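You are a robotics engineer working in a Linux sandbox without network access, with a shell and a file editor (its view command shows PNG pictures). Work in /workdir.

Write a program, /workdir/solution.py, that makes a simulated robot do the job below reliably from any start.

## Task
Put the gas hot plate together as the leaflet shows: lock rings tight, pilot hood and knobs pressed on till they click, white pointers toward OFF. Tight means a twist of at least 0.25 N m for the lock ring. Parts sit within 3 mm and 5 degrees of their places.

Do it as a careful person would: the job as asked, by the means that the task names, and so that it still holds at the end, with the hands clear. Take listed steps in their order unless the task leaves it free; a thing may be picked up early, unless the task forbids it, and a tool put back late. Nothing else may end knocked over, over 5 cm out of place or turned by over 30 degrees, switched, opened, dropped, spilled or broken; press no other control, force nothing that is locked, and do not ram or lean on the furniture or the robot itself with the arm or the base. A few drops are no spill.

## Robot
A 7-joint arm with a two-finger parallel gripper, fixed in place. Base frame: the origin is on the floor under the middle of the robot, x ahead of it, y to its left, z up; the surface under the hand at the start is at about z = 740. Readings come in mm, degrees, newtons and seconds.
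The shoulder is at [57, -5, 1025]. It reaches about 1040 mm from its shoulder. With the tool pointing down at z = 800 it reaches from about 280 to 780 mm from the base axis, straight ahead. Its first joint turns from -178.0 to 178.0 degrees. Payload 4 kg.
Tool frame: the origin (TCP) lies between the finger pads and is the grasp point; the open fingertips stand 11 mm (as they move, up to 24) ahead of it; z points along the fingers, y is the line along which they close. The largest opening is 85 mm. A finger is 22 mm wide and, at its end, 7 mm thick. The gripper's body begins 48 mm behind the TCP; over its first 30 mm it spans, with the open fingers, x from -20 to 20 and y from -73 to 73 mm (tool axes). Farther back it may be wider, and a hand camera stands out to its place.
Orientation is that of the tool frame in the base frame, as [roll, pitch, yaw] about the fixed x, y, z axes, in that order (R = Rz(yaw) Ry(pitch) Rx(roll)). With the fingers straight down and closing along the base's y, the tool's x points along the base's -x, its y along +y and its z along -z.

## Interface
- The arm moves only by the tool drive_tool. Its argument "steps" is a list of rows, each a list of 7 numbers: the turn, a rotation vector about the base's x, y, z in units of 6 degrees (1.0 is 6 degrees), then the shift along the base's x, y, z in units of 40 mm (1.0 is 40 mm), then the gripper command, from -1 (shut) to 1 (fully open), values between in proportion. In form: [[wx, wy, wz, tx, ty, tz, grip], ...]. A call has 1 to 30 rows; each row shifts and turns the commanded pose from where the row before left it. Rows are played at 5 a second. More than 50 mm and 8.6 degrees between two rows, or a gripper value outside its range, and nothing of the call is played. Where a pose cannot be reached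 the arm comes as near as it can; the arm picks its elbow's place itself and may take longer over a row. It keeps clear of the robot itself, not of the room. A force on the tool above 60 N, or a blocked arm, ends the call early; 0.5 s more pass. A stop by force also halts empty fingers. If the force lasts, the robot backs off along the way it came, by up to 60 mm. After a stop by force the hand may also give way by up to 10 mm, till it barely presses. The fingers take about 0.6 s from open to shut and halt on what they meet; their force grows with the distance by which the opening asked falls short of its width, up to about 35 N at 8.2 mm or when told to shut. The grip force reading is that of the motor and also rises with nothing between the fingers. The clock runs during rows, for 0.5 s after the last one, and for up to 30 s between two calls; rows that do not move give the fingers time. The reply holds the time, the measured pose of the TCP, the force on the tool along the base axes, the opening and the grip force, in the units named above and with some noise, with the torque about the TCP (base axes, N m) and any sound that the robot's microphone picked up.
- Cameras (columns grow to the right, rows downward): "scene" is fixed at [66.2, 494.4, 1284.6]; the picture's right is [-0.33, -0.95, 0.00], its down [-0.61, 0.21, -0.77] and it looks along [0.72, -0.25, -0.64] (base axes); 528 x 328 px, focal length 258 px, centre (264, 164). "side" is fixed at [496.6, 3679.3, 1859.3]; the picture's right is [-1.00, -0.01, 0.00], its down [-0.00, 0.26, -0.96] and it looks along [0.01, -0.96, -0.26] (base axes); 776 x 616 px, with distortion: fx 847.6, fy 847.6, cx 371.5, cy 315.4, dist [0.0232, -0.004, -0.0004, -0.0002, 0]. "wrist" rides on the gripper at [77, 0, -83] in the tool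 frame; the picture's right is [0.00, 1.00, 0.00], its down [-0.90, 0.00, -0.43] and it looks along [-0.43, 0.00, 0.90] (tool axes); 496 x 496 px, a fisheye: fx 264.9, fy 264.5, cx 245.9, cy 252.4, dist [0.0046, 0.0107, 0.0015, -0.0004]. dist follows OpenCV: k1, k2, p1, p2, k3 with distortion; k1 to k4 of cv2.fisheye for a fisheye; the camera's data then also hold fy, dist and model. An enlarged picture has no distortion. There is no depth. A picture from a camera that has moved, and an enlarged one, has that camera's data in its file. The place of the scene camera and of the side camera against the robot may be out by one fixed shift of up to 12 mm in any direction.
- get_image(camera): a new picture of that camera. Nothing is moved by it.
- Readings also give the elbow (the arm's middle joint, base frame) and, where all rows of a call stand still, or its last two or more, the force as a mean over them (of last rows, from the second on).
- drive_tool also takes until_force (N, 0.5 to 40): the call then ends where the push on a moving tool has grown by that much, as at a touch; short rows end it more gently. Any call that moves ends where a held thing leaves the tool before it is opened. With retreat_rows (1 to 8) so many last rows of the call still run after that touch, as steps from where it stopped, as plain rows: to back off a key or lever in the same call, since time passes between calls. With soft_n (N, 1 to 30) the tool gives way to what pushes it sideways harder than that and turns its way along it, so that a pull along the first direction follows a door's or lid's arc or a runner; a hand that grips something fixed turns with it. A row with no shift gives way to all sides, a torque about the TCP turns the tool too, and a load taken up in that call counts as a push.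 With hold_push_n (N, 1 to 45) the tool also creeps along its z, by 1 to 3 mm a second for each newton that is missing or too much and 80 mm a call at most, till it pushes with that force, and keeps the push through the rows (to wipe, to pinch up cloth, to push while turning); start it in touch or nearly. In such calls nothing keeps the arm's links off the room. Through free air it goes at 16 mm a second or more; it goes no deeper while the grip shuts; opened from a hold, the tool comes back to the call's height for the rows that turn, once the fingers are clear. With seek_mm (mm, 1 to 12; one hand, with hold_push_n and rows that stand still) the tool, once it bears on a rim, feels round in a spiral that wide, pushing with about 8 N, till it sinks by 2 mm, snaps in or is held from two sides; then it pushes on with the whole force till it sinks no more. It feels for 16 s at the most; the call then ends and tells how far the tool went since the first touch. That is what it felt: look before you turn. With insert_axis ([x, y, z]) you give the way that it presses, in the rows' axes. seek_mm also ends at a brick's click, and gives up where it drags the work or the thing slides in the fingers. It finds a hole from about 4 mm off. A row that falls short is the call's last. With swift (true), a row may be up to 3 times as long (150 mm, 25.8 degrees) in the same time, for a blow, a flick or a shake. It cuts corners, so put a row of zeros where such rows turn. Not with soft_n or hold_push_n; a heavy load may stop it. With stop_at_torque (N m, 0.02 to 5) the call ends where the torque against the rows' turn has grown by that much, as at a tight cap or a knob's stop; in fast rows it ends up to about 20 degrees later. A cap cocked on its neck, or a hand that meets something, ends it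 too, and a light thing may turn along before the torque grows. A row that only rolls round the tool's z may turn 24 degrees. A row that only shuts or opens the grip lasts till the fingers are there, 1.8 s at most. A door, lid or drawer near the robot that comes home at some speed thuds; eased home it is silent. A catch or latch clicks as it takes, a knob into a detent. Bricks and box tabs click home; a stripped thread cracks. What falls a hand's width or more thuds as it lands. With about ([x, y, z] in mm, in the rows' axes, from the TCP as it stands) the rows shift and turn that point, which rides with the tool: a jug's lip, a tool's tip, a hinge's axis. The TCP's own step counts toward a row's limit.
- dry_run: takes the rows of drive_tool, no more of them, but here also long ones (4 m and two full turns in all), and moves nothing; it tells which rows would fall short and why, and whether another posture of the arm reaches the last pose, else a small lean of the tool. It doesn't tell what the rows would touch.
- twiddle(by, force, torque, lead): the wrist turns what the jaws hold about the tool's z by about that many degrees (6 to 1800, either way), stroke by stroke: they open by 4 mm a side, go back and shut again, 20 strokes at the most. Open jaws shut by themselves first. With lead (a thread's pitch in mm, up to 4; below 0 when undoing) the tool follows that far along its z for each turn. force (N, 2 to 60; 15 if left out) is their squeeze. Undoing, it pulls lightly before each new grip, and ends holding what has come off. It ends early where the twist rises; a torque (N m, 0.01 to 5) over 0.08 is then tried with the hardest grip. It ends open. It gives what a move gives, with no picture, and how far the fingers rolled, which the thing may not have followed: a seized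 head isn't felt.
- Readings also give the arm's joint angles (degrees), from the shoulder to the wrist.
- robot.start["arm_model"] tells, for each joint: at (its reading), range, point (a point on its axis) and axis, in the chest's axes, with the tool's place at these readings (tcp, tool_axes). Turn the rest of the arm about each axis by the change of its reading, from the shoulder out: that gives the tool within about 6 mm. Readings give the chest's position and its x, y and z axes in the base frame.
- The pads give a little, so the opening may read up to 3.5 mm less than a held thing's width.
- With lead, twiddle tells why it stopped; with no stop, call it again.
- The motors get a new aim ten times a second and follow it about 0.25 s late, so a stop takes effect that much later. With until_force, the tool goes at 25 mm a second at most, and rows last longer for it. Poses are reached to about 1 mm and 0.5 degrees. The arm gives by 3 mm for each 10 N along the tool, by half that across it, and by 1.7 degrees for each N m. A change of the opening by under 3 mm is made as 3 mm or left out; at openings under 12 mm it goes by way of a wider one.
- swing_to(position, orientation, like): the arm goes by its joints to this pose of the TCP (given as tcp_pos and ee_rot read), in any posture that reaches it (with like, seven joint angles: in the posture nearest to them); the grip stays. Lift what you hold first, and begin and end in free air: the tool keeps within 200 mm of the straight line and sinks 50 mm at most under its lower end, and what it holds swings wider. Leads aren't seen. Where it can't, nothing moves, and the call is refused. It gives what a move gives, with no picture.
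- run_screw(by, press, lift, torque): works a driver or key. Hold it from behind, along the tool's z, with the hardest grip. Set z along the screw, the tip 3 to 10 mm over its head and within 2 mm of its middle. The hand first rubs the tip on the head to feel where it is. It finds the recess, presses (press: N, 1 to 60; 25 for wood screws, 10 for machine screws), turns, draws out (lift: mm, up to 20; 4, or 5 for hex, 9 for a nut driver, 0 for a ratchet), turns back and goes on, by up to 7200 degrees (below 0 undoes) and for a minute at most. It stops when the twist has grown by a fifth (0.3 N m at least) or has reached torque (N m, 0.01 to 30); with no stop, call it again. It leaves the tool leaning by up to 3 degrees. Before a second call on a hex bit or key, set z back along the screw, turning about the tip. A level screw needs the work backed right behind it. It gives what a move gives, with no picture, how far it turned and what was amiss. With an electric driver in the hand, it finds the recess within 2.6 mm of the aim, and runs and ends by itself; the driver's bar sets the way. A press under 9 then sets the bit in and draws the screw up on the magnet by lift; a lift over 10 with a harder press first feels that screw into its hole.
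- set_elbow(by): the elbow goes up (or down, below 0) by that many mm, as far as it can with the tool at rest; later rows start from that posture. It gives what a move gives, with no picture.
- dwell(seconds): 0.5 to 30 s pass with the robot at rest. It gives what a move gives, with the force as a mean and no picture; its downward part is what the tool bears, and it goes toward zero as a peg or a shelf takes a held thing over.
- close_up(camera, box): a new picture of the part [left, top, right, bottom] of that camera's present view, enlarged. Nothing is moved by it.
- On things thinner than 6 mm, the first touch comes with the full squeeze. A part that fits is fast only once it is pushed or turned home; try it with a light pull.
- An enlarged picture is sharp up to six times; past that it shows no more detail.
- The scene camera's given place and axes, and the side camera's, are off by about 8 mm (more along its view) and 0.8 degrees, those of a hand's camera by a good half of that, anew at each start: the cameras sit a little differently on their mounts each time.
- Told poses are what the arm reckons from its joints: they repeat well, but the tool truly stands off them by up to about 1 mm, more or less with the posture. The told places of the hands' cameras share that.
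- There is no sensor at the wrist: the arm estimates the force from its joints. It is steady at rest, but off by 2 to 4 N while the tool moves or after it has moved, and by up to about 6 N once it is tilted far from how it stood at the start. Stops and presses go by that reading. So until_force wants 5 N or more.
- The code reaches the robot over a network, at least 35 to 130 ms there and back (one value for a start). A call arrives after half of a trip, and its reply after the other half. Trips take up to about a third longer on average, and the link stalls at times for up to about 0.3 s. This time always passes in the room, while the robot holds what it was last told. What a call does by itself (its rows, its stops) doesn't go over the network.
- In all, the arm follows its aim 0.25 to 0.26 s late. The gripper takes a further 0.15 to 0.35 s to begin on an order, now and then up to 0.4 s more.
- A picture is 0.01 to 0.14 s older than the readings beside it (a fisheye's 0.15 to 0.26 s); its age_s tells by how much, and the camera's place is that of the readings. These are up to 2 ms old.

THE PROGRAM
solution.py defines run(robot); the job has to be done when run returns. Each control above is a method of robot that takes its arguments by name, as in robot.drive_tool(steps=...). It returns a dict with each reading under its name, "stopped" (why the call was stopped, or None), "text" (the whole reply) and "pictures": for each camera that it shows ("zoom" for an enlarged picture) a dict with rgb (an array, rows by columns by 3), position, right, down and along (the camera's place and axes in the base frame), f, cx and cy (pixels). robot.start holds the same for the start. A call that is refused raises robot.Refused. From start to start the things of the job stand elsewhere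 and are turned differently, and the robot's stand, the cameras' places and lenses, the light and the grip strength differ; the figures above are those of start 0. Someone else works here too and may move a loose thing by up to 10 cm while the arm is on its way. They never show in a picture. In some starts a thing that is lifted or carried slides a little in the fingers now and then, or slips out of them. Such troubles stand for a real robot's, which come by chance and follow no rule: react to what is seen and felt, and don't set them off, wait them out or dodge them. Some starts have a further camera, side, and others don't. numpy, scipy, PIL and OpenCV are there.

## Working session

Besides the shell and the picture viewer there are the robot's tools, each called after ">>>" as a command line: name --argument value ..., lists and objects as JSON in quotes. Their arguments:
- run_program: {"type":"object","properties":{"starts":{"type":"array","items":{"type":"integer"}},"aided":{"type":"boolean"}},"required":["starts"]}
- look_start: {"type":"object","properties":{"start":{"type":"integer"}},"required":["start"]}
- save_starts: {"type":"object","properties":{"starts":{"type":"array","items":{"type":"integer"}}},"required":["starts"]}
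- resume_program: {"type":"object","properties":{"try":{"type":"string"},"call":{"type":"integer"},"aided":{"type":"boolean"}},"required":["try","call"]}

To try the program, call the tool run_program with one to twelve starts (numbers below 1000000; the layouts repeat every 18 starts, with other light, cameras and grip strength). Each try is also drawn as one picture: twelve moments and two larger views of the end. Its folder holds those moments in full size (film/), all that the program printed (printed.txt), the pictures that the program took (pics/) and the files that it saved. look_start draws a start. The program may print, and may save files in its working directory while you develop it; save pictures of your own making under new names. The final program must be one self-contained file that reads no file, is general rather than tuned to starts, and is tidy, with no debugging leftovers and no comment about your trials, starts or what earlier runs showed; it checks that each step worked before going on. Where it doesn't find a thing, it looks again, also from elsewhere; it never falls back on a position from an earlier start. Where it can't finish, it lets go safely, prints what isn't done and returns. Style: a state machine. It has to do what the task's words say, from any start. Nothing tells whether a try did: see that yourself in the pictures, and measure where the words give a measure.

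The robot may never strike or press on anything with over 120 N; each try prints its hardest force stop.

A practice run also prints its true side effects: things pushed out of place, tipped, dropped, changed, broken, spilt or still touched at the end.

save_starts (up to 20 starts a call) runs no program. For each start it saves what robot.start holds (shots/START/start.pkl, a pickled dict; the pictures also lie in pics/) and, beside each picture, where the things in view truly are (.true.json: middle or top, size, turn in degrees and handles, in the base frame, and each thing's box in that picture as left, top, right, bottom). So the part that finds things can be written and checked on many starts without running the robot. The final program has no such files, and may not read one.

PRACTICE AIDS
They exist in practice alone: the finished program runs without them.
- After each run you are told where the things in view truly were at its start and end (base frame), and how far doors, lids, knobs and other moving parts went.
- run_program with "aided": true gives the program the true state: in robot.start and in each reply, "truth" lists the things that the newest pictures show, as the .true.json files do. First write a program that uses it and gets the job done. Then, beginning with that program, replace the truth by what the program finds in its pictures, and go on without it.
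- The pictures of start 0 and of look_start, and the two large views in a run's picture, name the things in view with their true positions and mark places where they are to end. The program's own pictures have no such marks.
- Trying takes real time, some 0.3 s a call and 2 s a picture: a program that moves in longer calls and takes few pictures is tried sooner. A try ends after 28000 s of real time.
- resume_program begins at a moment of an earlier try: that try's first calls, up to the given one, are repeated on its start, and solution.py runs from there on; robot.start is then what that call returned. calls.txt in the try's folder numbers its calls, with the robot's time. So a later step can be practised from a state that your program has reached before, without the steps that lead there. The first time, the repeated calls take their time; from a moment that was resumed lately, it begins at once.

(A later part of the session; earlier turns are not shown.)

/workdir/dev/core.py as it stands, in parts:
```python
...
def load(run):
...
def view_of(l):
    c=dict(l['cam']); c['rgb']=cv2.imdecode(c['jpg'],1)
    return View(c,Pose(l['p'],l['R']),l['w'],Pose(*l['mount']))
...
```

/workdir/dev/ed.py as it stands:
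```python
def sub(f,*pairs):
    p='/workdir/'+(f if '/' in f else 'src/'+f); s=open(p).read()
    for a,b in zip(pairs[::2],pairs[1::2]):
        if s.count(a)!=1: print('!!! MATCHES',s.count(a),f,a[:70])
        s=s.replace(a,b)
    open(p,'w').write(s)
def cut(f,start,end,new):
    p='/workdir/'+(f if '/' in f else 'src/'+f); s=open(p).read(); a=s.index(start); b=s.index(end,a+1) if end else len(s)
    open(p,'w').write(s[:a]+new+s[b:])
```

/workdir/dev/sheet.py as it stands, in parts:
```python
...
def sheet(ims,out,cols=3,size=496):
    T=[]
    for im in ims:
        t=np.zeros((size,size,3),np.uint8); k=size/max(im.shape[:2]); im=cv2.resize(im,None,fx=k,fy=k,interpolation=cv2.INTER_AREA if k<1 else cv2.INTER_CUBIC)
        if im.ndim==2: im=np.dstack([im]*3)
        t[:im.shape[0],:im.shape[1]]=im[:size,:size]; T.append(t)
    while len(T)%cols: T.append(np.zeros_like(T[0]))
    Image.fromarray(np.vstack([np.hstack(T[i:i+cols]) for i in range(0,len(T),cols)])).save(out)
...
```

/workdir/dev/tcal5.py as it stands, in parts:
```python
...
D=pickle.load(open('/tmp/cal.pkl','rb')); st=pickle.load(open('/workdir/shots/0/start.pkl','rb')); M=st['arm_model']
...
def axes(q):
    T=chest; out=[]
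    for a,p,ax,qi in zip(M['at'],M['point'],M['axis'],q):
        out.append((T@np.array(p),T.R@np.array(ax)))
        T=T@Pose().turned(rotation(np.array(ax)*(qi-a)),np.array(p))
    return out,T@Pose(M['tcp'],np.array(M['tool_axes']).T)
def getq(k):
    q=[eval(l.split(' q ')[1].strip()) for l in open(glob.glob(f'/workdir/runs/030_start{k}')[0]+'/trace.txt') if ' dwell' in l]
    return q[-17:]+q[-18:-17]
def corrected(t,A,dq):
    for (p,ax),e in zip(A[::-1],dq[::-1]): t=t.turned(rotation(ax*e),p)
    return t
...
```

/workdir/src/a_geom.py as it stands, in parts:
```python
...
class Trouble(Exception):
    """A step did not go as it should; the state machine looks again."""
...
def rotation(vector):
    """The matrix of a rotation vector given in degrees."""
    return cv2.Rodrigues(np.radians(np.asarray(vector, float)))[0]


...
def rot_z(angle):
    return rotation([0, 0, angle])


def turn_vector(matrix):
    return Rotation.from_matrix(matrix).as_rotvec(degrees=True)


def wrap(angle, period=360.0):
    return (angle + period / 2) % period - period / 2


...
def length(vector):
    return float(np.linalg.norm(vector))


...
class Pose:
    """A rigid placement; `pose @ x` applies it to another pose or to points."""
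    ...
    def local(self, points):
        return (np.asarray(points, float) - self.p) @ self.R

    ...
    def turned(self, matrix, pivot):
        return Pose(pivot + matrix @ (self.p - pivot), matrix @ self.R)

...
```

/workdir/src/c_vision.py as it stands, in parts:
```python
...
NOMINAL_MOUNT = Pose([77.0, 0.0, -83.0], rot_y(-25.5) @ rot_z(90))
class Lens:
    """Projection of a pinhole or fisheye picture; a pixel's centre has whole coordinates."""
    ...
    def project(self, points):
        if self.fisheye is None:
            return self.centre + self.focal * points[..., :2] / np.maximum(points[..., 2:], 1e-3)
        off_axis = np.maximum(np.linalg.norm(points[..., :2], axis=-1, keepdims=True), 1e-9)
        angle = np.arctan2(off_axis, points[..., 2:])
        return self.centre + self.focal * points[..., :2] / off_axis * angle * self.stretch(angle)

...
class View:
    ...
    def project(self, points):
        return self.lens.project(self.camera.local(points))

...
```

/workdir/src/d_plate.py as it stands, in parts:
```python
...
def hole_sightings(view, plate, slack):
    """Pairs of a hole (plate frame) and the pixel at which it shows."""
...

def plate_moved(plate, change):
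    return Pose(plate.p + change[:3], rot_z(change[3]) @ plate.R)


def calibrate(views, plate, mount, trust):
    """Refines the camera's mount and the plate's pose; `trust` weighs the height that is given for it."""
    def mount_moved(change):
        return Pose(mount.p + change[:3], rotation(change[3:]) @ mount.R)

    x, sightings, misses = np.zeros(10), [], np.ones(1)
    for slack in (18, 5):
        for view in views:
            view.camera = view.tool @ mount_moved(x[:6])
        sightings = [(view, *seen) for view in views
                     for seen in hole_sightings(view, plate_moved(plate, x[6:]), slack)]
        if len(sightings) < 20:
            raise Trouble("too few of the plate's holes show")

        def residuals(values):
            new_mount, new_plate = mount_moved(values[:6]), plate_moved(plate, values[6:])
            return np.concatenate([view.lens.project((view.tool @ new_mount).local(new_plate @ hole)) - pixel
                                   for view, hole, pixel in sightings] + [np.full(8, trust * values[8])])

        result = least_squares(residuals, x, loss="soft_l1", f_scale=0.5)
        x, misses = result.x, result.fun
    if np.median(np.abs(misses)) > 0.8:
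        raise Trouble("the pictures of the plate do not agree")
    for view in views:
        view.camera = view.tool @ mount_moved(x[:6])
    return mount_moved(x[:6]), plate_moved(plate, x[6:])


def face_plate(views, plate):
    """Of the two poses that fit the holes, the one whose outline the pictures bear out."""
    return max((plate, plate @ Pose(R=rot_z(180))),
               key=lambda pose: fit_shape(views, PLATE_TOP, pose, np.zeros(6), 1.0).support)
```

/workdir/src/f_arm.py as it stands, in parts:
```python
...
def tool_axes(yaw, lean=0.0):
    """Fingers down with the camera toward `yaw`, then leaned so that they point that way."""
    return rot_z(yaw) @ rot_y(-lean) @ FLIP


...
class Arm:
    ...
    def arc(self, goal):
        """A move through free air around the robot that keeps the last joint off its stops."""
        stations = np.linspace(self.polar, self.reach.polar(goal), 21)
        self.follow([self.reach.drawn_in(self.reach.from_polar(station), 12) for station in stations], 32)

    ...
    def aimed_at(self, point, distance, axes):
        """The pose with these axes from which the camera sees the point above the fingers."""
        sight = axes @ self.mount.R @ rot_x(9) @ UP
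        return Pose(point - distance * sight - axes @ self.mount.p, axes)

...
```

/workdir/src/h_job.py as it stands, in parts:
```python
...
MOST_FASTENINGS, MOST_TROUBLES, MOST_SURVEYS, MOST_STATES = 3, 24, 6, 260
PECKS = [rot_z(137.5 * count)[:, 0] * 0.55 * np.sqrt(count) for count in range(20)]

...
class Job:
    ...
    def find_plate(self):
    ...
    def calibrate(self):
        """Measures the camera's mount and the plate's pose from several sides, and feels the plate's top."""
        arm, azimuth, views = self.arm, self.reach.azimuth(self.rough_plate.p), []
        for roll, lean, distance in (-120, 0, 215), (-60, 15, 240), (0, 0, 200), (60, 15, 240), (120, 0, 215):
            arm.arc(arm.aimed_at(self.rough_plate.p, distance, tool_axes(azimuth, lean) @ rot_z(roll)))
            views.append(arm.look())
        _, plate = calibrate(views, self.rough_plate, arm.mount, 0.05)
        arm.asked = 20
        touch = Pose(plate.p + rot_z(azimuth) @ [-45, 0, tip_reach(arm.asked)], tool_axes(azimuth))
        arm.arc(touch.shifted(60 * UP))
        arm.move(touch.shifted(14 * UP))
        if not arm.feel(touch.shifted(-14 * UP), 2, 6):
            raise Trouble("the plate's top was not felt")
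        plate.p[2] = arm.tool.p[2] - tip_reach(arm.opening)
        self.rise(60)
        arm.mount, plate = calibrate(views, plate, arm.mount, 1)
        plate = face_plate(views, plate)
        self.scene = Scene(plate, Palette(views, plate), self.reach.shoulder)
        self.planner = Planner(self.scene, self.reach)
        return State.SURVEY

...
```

```bash
cd /workdir/dev; cat > tcal6.py <<'E'
import sys,re; sys.path.insert(0,'/workdir/dev')
from tcal5 import *
def solve(k,idx,model,prior=1.0,mp=0.0):
    d=D[k]; m0,p0=NOMINAL_MOUNT,Pose(*d['p']); V=[d['views'][i] for i in idx]; Q=getq(k); A=[axes(Q[i])[0] for i in idx]; lens=[Lens(v['cam']) for v in V]
    n={'A':0,'B':3,'B2':2,'C':6,'D':6}[model]
    def tool(t,a,e):
        if model=='A': return t
        if model=='B': return Pose(t.p,rotation(e)@t.R)
        if model=='B2': return Pose(t.p,rotation([*e,0])@t.R)
        c=corrected(t,a,np.r_[e,0])
        return c if model=='C' else Pose(t.p,c.R)
    def res(x):
        m=Pose(m0.p+x[:3],rotation(x[3:6])@m0.R); p=Pose(p0.p+x[6:9],rotation([0,0,x[9]])@p0.R)
        T=[tool(Pose(*v['tool']),a,x[10:]) for v,a in zip(V,A)]
        out=[(l.project((t@m).local(p@v['holes']))-v['px']).ravel() for v,l,t in zip(V,lens,T)]
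        return np.concatenate(out+[x[10:]*prior,x[3:6]*mp,np.full(8,p.p[2]-d['felt'])]+[0.1*(t.p-v['tool'][0]) for t,v in zip(T,V)])
    r=least_squares(res,np.zeros(10+n),loss='soft_l1',f_scale=.5); x=r.x
    return Pose(m0.p+x[:3],rotation(x[3:6])@m0.R),Pose(p0.p+x[6:9],rotation([0,0,x[9]])@p0.R),np.sqrt(np.mean(r.fun**2)),x[10:]
REF={k:solve(k,range(18),'C',.3) for k in D}
for k,(m,p,rms,e) in REF.items(): print(k,m.p-NOMINAL_MOUNT.p,turn_vector(m.R@NOMINAL_MOUNT.R.T),p.p,'%.2f'%p.yaw,'rms %.2f'%rms,e)
pts=np.array([[0,0,20],[0,60,20],[0,-60,20],[0,0,80]])
def ev(idx,model,*a):
    out=[]
    for k in D:
        m,p,rms,e=solve(k,idx,model,*a); mr,pr=REF[k][:2]
        err=np.linalg.norm(m@mr.local(pts)-pts,axis=1).max(); out.append('%.1f/%.1f/%.1f'%(err,length(p.p-pr.p),abs(wrap(p.yaw-pr.yaw))))
    print('%-28s %-2s'%(idx,model),a,' '.join(out))
if __name__=='__main__':
  for idx in [0,2,5,9,11],[1,3,5,8,10],[1,3,5,14,8,10],[0,4,5,14,7,11],[0,3,5,6,8,11,17],[1,3,5,6,8,10,17]:
    for model in 'A','B2','B','D','C': ev(idx,model,1.0)
E
time python3 tcal6.py | cut -c1-200
```

```text
100 [-1.25 -0.5   1.91] [0.23 0.55 0.1 ] [ 499.6  -451.04  810.7 ] -139.90 rms 0.16 [ 0.07 -0.02  0.09  0.01 -0.    0.03]
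103 [ 3.77  1.31 -6.27] [ 0.25  0.09 -0.6 ] [628.24 322.88 810.03] 129.23 rms 0.13 [-0.01 -0.02 -0.01 -0.    0.    0.02]
105 [-3.17  0.78  3.66] [0.34 0.25 0.4 ] [577.3   25.69 810.23] 91.06 rms 0.14 [ 0.02  0.03  0.02 -0.04 -0.    0.09]
110 [1.59 0.87 4.28] [-0.29 -0.07 -0.28] [737.71 -12.6  810.23] 86.73 rms 0.14 [-0.   -0.05  0.    0.02 -0.01  0.01]
112 [ 6.53  2.62 -4.21] [ 0.34  0.18 -0.05] [722.76 -14.49 809.8 ] 85.76 rms 0.13 [-0.02 -0.01 -0.04 -0.03  0.02  0.01]
114 [ 2.85  1.77 -5.04] [ 0.13 -0.   -0.44] [751.26 -32.93 809.07] 94.61 rms 0.16 [-0.37  0.06 -0.34 -0.14 -0.33  0.12]
115 [-1.97  1.71 -1.36] [ 0.05 -0.41 -0.5 ] [645.26  58.28 809.89] 88.55 rms 0.14 [ 0.13 -0.03  0.08 -0.01  0.14 -0.04]
117 [-1.38  0.02  5.13] [-0.07  0.14  0.27] [732.71 112.5  809.49] 83.47 rms 0.16 [ 0.01 -0.03 -0.01 -0.03  0.03  0.01]
[0, 2, 5, 9, 11]             A  (1.0,) 0.4/0.2/0.3 0.4/0.1/0.1 0.4/0.3/0.3 0.6/0.1/0.0 0.4/0.2/0.1 2.0/1.7/1.4 0.3/0.7/0.1 0.4/0.3/0.0
[0, 2, 5, 9, 11]             B2 (1.0,) 0.3/0.3/0.1 0.4/0.1/0.2 0.5/0.0/0.3 0.6/0.2/0.0 0.4/0.0/0.2 0.4/0.1/0.0 0.5/0.3/0.5 0.4/0.2/0.0
[0, 2, 5, 9, 11]             B  (1.0,) 0.2/0.3/0.2 0.5/0.1/0.5 0.4/0.0/0.2 0.6/0.1/0.0 0.5/0.1/0.5 0.2/0.3/0.6 0.5/0.3/0.4 0.4/0.2/0.2
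[0, 2, 5, 9, 11]             D  (1.0,) 0.3/0.3/0.2 0.5/0.1/0.4 0.4/0.0/0.1 0.6/0.1/0.0 0.5/0.1/0.5 0.5/0.2/0.3 0.4/0.3/0.4 0.4/0.2/0.1
[0, 2, 5, 9, 11]             C  (1.0,) 0.5/0.6/0.0 0.2/0.3/0.1 0.3/0.6/0.1 0.5/0.2/0.0 0.5/0.2/0.4 0.5/0.7/0.0 0.4/0.3/0.2 0.3/0.3/0.1
[1, 3, 5, 8, 10]             A  (1.0,) 0.3/0.2/0.0 0.2/0.1/0.1 0.2/0.4/0.0 0.5/0.0/0.0 0.3/0.2/0.1 1.0/1.4/0.1 0.5/0.8/0.1 0.6/0.4/0.1
[1, 3, 5, 8, 10]             B2 (1.0,) 0.3/0.1/0.0 0.2/0.2/0.1 0.1/0.2/0.0 0.5/0.1/0.0 0.3/0.1/0.1 0.4/0.1/0.1 0.5/0.3/0.1 0.7/0.3/0.1
[1, 3, 5, 8, 10]             B  (1.0,) 0.3/0.1/0.0 0.2/0.2/0.1 0.3/0.2/0.0 0.6/0.0/0.0 0.3/0.1/0.1 0.4/0.2/0.1 0.4/0.3/0.1 0.7/0.3/0.1
[1, 3, 5, 8, 10]             D  (1.0,) 0.3/0.1/0.0 0.2/0.1/0.1 0.2/0.1/0.0 0.6/0.0/0.0 0.3/0.1/0.1 0.5/0.3/0.2 0.4/0.3/0.1 0.7/0.2/0.1
[1, 3, 5, 8, 10]             C  (1.0,) 1.1/0.5/0.0 0.6/0.2/0.1 0.5/0.5/0.0 0.6/0.1/0.1 0.6/0.1/0.1 1.1/0.4/0.1 0.3/0.1/0.1 0.3/0.2/0.1
[1, 3, 5, 14, 8, 10]         A  (1.0,) 0.3/0.2/0.0 0.2/0.1/0.1 0.3/0.3/0.0 0.3/0.1/0.0 0.4/0.2/0.2 1.1/1.3/0.0 0.7/0.7/0.2 0.6/0.4/0.1
[1, 3, 5, 14, 8, 10]         B2 (1.0,) 0.3/0.1/0.0 0.3/0.2/0.1 0.2/0.2/0.0 0.3/0.2/0.0 0.3/0.0/0.2 0.6/0.6/0.0 0.6/0.1/0.2 0.6/0.3/0.1
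[1, 3, 5, 14, 8, 10]         B  (1.0,) 0.3/0.1/0.0 0.3/0.2/0.1 0.3/0.2/0.0 0.3/0.2/0.0 0.2/0.1/0.1 0.6/0.5/0.0 0.6/0.1/0.1 0.6/0.3/0.1
[1, 3, 5, 14, 8, 10]         D  (1.0,) 0.3/0.1/0.1 0.3/0.1/0.0 0.1/0.1/0.0 0.4/0.2/0.0 0.2/0.1/0.1 0.3/0.6/0.2 0.5/0.2/0.1 0.6/0.3/0.1
[1, 3, 5, 14, 8, 10]         C  (1.0,) 0.5/0.4/0.0 0.2/0.3/0.0 0.2/0.2/0.0 0.4/0.2/0.0 0.2/0.1/0.1 0.7/0.5/0.1 0.1/0.2/0.0 0.4/0.2/0.1
[0, 4, 5, 14, 7, 11]         A  (1.0,) 0.2/0.3/0.0 0.2/0.1/0.0 0.2/0.2/0.0 0.3/0.2/0.0 0.3/0.2/0.1 1.3/1.2/0.0 0.6/0.6/0.0 0.5/0.2/0.1
[0, 4, 5, 14, 7, 11]         B2 (1.0,) 0.2/0.2/0.0 0.3/0.2/0.0 0.2/0.1/0.0 0.3/0.3/0.0 0.3/0.2/0.1 0.4/0.6/0.1 0.4/0.3/0.0 0.5/0.2/0.0
[0, 4, 5, 14, 7, 11]         B  (1.0,) 0.2/0.2/0.0 0.3/0.2/0.0 0.3/0.1/0.0 0.3/0.3/0.0 0.4/0.1/0.0 0.5/0.4/0.1 0.7/0.3/0.1 0.6/0.2/0.0
[0, 4, 5, 14, 7, 11]         D  (1.0,) 0.3/0.4/0.0 0.3/0.2/0.0 0.2/0.1/0.1 0.3/0.2/0.0 0.4/0.2/0.0 0.3/0.3/0.0 0.6/0.4/0.0 0.6/0.2/0.0
[0, 4, 5, 14, 7, 11]         C  (1.0,) 0.5/0.5/0.0 0.2/0.3/0.0 0.4/0.1/0.1 0.5/0.5/0.0 0.2/0.4/0.1 0.2/0.7/0.0 0.2/0.5/0.0 0.7/0.1/0.1
[0, 3, 5, 6, 8, 11, 17]      A  (1.0,) 0.2/0.3/0.0 0.2/0.1/0.0 0.2/0.3/0.0 0.5/0.1/0.0 0.2/0.3/0.0 0.6/1.4/0.1 0.4/0.7/0.1 0.2/0.3/0.0
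[0, 3, 5, 6, 8, 11, 17]      B2 (1.0,) 0.2/0.1/0.0 0.2/0.1/0.0 0.2/0.1/0.0 0.5/0.3/0.0 0.1/0.2/0.0 0.5/0.4/0.0 0.4/0.4/0.1 0.2/0.2/0.0
[0, 3, 5, 6, 8, 11, 17]      B  (1.0,) 0.3/0.1/0.0 0.3/0.1/0.0 0.2/0.1/0.0 0.6/0.3/0.0 0.1/0.2/0.0 0.7/0.4/0.0 0.4/0.4/0.1 0.2/0.2/0.0
[0, 3, 5, 6, 8, 11, 17]      D  (1.0,) 0.4/0.2/0.0 0.3/0.2/0.0 0.1/0.1/0.0 0.6/0.2/0.0 0.2/0.2/0.0 0.3/0.3/0.2 0.3/0.4/0.1 0.2/0.2/0.0
[0, 3, 5, 6, 8, 11, 17]      C  (1.0,) 0.2/0.4/0.0 0.2/0.3/0.0 0.1/0.2/0.0 0.3/0.3/0.0 0.3/0.1/0.0 0.1/0.3/0.1 0.2/0.4/0.1 0.1/0.4/0.0
[1, 3, 5, 6, 8, 10, 17]      A  (1.0,) 0.2/0.2/0.0 0.2/0.1/0.0 0.3/0.4/0.0 0.4/0.0/0.0 0.2/0.3/0.1 0.7/1.3/0.1 0.6/0.7/0.1 0.4/0.4/0.0
[1, 3, 5, 6, 8, 10, 17]      B2 (1.0,) 0.2/0.2/0.0 0.2/0.2/0.0 0.2/0.2/0.0 0.4/0.1/0.0 0.1/0.1/0.1 0.8/0.6/0.0 0.5/0.2/0.2 0.3/0.3/0.0
[1, 3, 5, 6, 8, 10, 17]      B  (1.0,) 0.2/0.1/0.0 0.2/0.2/0.0 0.2/0.2/0.0 0.4/0.1/0.0 0.1/0.1/0.1 0.8/0.5/0.1 0.7/0.3/0.1 0.3/0.3/0.0
[1, 3, 5, 6, 8, 10, 17]      D  (1.0,) 0.2/0.1/0.0 0.2/0.1/0.0 0.1/0.1/0.0 0.5/0.1/0.0 0.2/0.2/0.1 0.5/0.6/0.2 0.5/0.3/0.1 0.3/0.3/0.0
[1, 3, 5, 6, 8, 10, 17]      C  (1.0,) 0.3/0.2/0.0 0.1/0.1/0.0 0.3/0.1/0.0 0.3/0.2/0.0 0.3/0.1/0.0 0.3/0.5/0.0 0.2/0.2/0.0 0.1/0.2/0.0
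real	0m19.438s
user	0m19.563s
sys	0m0.028s
```

```bash
cd /workdir/dev; cat > tcal7.py <<'E'
import sys; sys.path.insert(0,'/workdir/dev')
from tcal6 import *
for idx in [0,3,5,8,11],[0,3,5,6,8,11],[0,3,5,14,8,11],[0,15,5,13,11],[0,15,5,6,13,11],[0,3,5,8,11,17],[0,4,5,6,7,11],[1,2,5,6,9,10]:
    for pr in .5,1.5: ev(idx,'B2',pr)
E
python3 tcal7.py | tail -16 | cut -c1-200
```

```text
[0, 3, 5, 8, 11]             B2 (0.5,) 0.2/0.3/0.0 0.4/0.2/0.1 0.2/0.1/0.0 0.6/0.2/0.0 0.3/0.0/0.1 0.4/0.1/0.0 0.5/0.3/0.1 0.4/0.1/0.0
[0, 3, 5, 8, 11]             B2 (1.5,) 0.2/0.3/0.0 0.4/0.2/0.1 0.2/0.1/0.0 0.6/0.2/0.0 0.3/0.1/0.1 0.4/0.1/0.0 0.5/0.3/0.1 0.4/0.1/0.0
[0, 3, 5, 6, 8, 11]          B2 (0.5,) 0.1/0.1/0.0 0.2/0.1/0.0 0.2/0.1/0.0 0.6/0.2/0.0 0.3/0.1/0.1 0.6/0.4/0.0 0.5/0.4/0.2 0.2/0.2/0.0
[0, 3, 5, 6, 8, 11]          B2 (1.5,) 0.1/0.1/0.0 0.2/0.1/0.0 0.2/0.1/0.0 0.6/0.2/0.0 0.3/0.1/0.1 0.6/0.4/0.0 0.5/0.4/0.2 0.2/0.2/0.0
[0, 3, 5, 14, 8, 11]         B2 (0.5,) 0.3/0.2/0.0 0.3/0.2/0.0 0.2/0.1/0.0 0.4/0.3/0.0 0.3/0.1/0.1 0.5/0.4/0.1 0.5/0.3/0.2 0.4/0.2/0.0
[0, 3, 5, 14, 8, 11]         B2 (1.5,) 0.3/0.2/0.0 0.3/0.2/0.0 0.2/0.1/0.0 0.4/0.3/0.0 0.3/0.1/0.1 0.5/0.4/0.1 0.5/0.4/0.2 0.4/0.2/0.0
[0, 15, 5, 13, 11]           B2 (0.5,) 0.2/0.3/0.0 0.4/0.2/0.0 0.2/0.1/0.0 0.7/0.2/0.1 0.3/0.1/0.1 0.7/0.2/0.3 0.4/0.1/0.0 0.4/0.2/0.0
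[0, 15, 5, 13, 11]           B2 (1.5,) 0.2/0.3/0.0 0.4/0.2/0.0 0.2/0.1/0.0 0.7/0.2/0.1 0.3/0.1/0.1 0.7/0.2/0.3 0.4/0.2/0.0 0.4/0.2/0.0
[0, 15, 5, 6, 13, 11]        B2 (0.5,) 0.1/0.1/0.0 0.3/0.1/0.0 0.2/0.1/0.0 0.6/0.3/0.0 0.2/0.1/0.0 0.7/0.5/0.1 0.4/0.3/0.1 0.2/0.2/0.0
[0, 15, 5, 6, 13, 11]        B2 (1.5,) 0.1/0.1/0.0 0.3/0.1/0.0 0.2/0.1/0.0 0.6/0.3/0.0 0.2/0.1/0.0 0.7/0.5/0.1 0.4/0.3/0.1 0.2/0.2/0.0
[0, 3, 5, 8, 11, 17]         B2 (0.5,) 0.3/0.3/0.0 0.3/0.2/0.0 0.1/0.1/0.0 0.6/0.3/0.0 0.2/0.1/0.0 0.4/0.1/0.1 0.5/0.3/0.1 0.3/0.2/0.0
[0, 3, 5, 8, 11, 17]         B2 (1.5,) 0.3/0.2/0.0 0.3/0.2/0.0 0.1/0.1/0.0 0.6/0.2/0.0 0.2/0.1/0.0 0.4/0.0/0.1 0.5/0.3/0.1 0.3/0.1/0.0
[0, 4, 5, 6, 7, 11]          B2 (0.5,) 0.1/0.1/0.0 0.2/0.1/0.0 0.2/0.1/0.0 0.5/0.2/0.0 0.2/0.2/0.0 0.5/0.7/0.1 0.4/0.4/0.0 0.3/0.2/0.0
[0, 4, 5, 6, 7, 11]          B2 (1.5,) 0.1/0.1/0.0 0.2/0.1/0.0 0.2/0.1/0.0 0.5/0.2/0.0 0.2/0.2/0.0 0.5/0.6/0.1 0.4/0.4/0.0 0.3/0.2/0.0
[1, 2, 5, 6, 9, 10]          B2 (0.5,) 0.4/0.1/0.1 0.2/0.2/0.0 0.1/0.1/0.0 0.5/0.1/0.1 0.1/0.1/0.0 0.9/0.7/0.1 0.4/0.2/0.0 0.4/0.2/0.1
[1, 2, 5, 6, 9, 10]          B2 (1.5,) 0.4/0.1/0.1 0.2/0.1/0.0 0.1/0.1/0.0 0.5/0.1/0.1 0.1/0.1/0.0 0.8/0.6/0.1 0.4/0.2/0.0 0.4/0.2/0.1
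```

```bash
cd /workdir/runs/026_start115; head -5 printed.txt; ls pics | wc -l; grep -n "" calls.txt | awk 'NR>=1' | grep -n -i -E "slip|left the|thud" | head; wc -l calls.txt; sed -n 1,3p calls.txt | cut -c1-200
```

```text
SEAT: stopped in row 10: the held thing left the tool; the commanded pose is now the measured one
LOCATE: the small burner head lies where the hand cannot take it
LOCATE: the small burner head lies where the hand cannot take it
LOCATE: the small burner head lies where the hand cannot take it
LOCATE: the small burner head lies where the hand cannot take it
298
592 calls.txt
1 8.1 s swing_to
2 9.1 s dwell
3 9.2 s get_image
```

```bash
cd /workdir/dev; python3 - <<'E'
from ed import *
cut('d_plate.py','def plate_moved(plate, change):','def face_plate(views, plate):','''def calibrate(views, plate, mount, trust):
    """Refines the camera's mount and the plate's pose; `trust` weighs the height that is given for it.

    A small tilt of the tool against its readings is solved for too, or it would falsify the others.
    """
    def apply(change):
        new_mount = Pose(mount.p + change[:3], rotation(change[3:6]) @ mount.R)
        for view in views:
            view.camera = view.tool.turned(rotation([*change[10:], 0]), view.tool.p) @ new_mount
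        return new_mount, Pose(plate.p + change[6:9], rot_z(change[9]) @ plate.R)

    def residuals(change):
        _, pose = apply(change)
        return np.concatenate([view.project(pose @ hole) - pixel for view, hole, pixel in sightings]
                              + [np.full(8, trust * change[8]), change[10:]])

    x, misses = np.zeros(12), np.ones(1)
    for slack in (18, 5):
        _, pose = apply(x)
        sightings = [(view, *seen) for view in views for seen in hole_sightings(view, pose, slack)]
        if len(sightings) < 20:
            raise Trouble("too few of the plate's holes show")
        result = least_squares(residuals, x, loss="soft_l1", f_scale=0.5)
        x, misses = result.x, result.fun
    if np.median(np.abs(misses)) > 0.8:
        raise Trouble("the pictures of the plate do not agree")
    return apply(x)


''')
sub('h_job.py','''        for roll, lean, distance in (-120, 0, 215), (-60, 15, 240), (0, 0, 200), (60, 15, 240), (120, 0, 215):
            arm.arc(arm.aimed_at(self.rough_plate.p, distance, tool_axes(azimuth, lean) @ rot_z(roll)))
''','''        for roll, lean, aside, distance in CALIBRATION_VIEWS:
            point = self.rough_plate.p + aside * rot_z(azimuth)[:, 1]
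            arm.arc(arm.aimed_at(point, distance, tool_axes(azimuth, lean) @ rot_z(roll)))
''','''PECKS = [''','''CALIBRATION_VIEWS = (-120, 0, 0, 215), (-60, 15, 110, 240), (0, 0, 0, 200), (60, 15, -110, 240), (120, 0, 0, 215)
PECKS = [''')
E
sed -n '/^def calibrate/,/^def face_plate/p' ../src/d_plate.py | tail -8
cat > tcal8.py <<'E'
import sys,re; sys.path.insert(0,'/workdir/dev')
from core import *
for d in sorted(glob.glob('/workdir/runs/030_*')):
    L=load(d); C=[l for l in L if l['tag'].startswith('calibrate')]; F=[l for l in L if l['tag'].startswith('find_plate')]
    felt=float(re.search(r'FELT (\S+)',open(d+'/out.txt').read())[1])
    views=[view_of(C[i]) for i in (0,3,5,8,11)]; rough=find_plate(view_of(F[-1]),810)
    m,p=calibrate(views,rough,NOMINAL_MOUNT,.05); z=p.p[2]; p.p[2]=felt
    m,p=calibrate(views,p,NOMINAL_MOUNT,1)
    print(d[-3:],'%.1f'%z,m.p-NOMINAL_MOUNT.p,turn_vector(m.R@NOMINAL_MOUNT.R.T),p.p,'%.2f'%p.yaw,sum(len(hole_sightings(v,p,5)) for v in views),'%.2f'%face_plate(views,p).yaw)
E
time python3 tcal8.py
```

```text
        result = least_squares(residuals, x, loss="soft_l1", f_scale=0.5)
        x, misses = result.x, result.fun
    if np.median(np.abs(misses)) > 0.8:
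        raise Trouble("the pictures of the plate do not agree")
    return apply(x)


def face_plate(views, plate):
100 811.1 [-1.22 -0.41  1.74] [0.26 0.54 0.06] [ 499.38 -451.23  810.74] -139.86 31 -139.86
103 809.1 [ 3.66  1.35 -6.58] [ 0.27  0.1  -0.65] [628.29 322.72 809.99] 129.28 34 -50.72
105 810.6 [-3.13  0.59  3.77] [0.3 0.2 0.4] [577.33  25.64 810.25] 91.03 31 91.03
110 810.4 [1.28 0.85 3.62] [-0.28 -0.01 -0.3 ] [737.57 -12.72 810.26] 86.75 32 -93.25
112 809.1 [ 6.48  2.82 -4.38] [ 0.42  0.18 -0.13] [722.73 -14.52 809.78] 85.86 34 85.86
114 809.0 [ 2.9   1.9  -5.12] [ 0.14 -0.02 -0.18] [751.15 -32.88 809.04] 94.56 33 -85.44
115 810.3 [-2.03  1.72 -1.66] [ 0.08 -0.38 -0.74] [644.94  58.24 809.94] 88.70 31 -91.30
117 808.3 [-1.23  0.35  4.95] [0.03 0.09 0.25] [732.81 112.41 809.47] 83.49 32 -96.51
real	0m21.180s
user	0m21.286s
sys	0m0.380s
```

```bash
cd /workdir/runs/026_start115; grep -n -v -E "drive_tool$|dwell$" calls.txt | sed -n '60,110p' | cut -d: -f2- | tr '\n' ';' | cut -c1-1500; echo; cat printed.txt | sort | uniq -c; ls pics/*.png | tail -120 | head -40 | xargs -n1 basename | tr '\n' ' '
```

```text
238 437.4 s close_up;241 445.3 s close_up;250 507.8 s twiddle;251 558.5 s twiddle;255 563.7 s get_image;258 568.2 s get_image;259 568.5 s close_up;263 572.7 s close_up;267 577.5 s close_up;271 582.1 s close_up;274 588.4 s close_up;281 599.2 s get_image;282 599.5 s close_up;285 603.6 s get_image;286 603.9 s close_up;290 607.5 s close_up;294 612.2 s close_up;298 616.9 s close_up;304 626.4 s get_image;307 631.3 s get_image;311 637.6 s get_image;312 637.9 s close_up;315 643.3 s close_up;318 657.4 s get_image;321 659.6 s get_image;322 659.8 s close_up;325 664.1 s close_up;329 684.3 s swing_to;333 689.1 s get_image;334 689.3 s close_up;337 693.7 s close_up;341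 713.7 s swing_to;345 718.5 s get_image;346 718.7 s close_up;349 723.1 s close_up;353 743.2 s swing_to;357 748.0 s get_image;358 748.2 s close_up;361 752.6 s close_up;365 772.9 s swing_to;369 777.7 s get_image;370 777.9 s close_up;373 782.3 s close_up;377 802.5 s swing_to;381 807.3 s get_image;382 807.5 s close_up;385 812.0 s close_up;389 832.1 s swing_to;393 836.9 s get_image;394 837.1 s close_up;397 841.5 s close_up;

     23 LOCATE: the small burner head lies where the hand cannot take it
      1 Not done: small burner head, large burner cap, small burner cap, pan grate, pan grate, gas knob, gas knob
      1 SEAT: stopped in row 10: the held thing left the tool; the commanded pose is now the measured one
120_zoom.png 150_wrist.png 153_wrist.png 154_zoom.png 159_zoom.png 163_zoom.png 167_zoom.png 172_zoom.png 182_wrist.png 183_zoom.png 186_wrist.png 187_zoom.png 192_zoom.png 196_zoom.png 201_zoom.png 204_zoom.png 215_wrist.png 216_zoom.png 219_wrist.png 220_zoom.png 225_zoom.png 229_zoom.png 233_zoom.png 237_zoom.png 259_wrist.png 262_wrist.png 263_zoom.png 267_zoom.png 271_zoom.png 276_zoom.png 279_zoom.png 295_wrist.png 298_wrist.png 299_zoom.png 303_zoom.png 307_zoom.png 311_zoom.png 315_zoom.png 322_wrist.png 323_zoom.png 
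```

```bash
cd /workdir/dev; python3 - <<'E'
import sys,glob; sys.path.insert(0,'/workdir/dev')
import cv2
from sheet import sheet
fs=sorted(glob.glob('/workdir/runs/026_start115/pics/*.png'))
fs=[f for f in fs if 370<int(f.split('/')[-1][:3])<440]
print([f.split('/')[-1] for f in fs])
ims=[]
for f in fs[:12]:
    im=cv2.imread(f); cv2.putText(im,f.split('/')[-1],(5,22),0,.7,(0,255,0),2); ims.append(im[:,:,::-1].copy())
sheet(ims,'/tmp/s.png',4,360)
E
cat sheet.py
```

```text
['376_wrist.png', '377_zoom.png', '381_zoom.png', '389_wrist.png', '390_zoom.png', '393_zoom.png', '402_wrist.png', '403_zoom.png', '406_zoom.png', '415_wrist.png', '416_zoom.png', '419_zoom.png', '427_wrist.png', '428_zoom.png', '431_zoom.png']
import sys,pickle,numpy as np,cv2
from PIL import Image
def sheet(ims,out,cols=3,size=496):
    T=[]
    for im in ims:
        t=np.zeros((size,size,3),np.uint8); k=size/max(im.shape[:2]); im=cv2.resize(im,None,fx=k,fy=k,interpolation=cv2.INTER_AREA if k<1 else cv2.INTER_CUBIC)
        if im.ndim==2: im=np.dstack([im]*3)
        t[:im.shape[0],:im.shape[1]]=im[:size,:size]; T.append(t)
    while len(T)%cols: T.append(np.zeros_like(T[0]))
    Image.fromarray(np.vstack([np.hstack(T[i:i+cols]) for i in range(0,len(T),cols)])).save(out)
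if __name__=='__main__':
    L=pickle.load(open(sys.argv[1]+'/log.pkl','rb'))
    idx=eval(sys.argv[2]); cols=int(sys.argv[3]) if len(sys.argv)>3 else 3
    size=int(sys.argv[4]) if len(sys.argv)>4 else 496
    ims=[]
    for i in idx:
        im=L[i]['cam']['rgb'][::-1,::-1].copy() if L[i]['cam']['rgb'].shape[1]!=528 else L[i]['cam']['rgb'].copy()
        cv2.putText(im,f"{i} {L[i]['tag']}",(5,18),0,.55,(0,255,0),1); ims.append(im)
    sheet(ims,'/tmp/s.png',cols,size)
```

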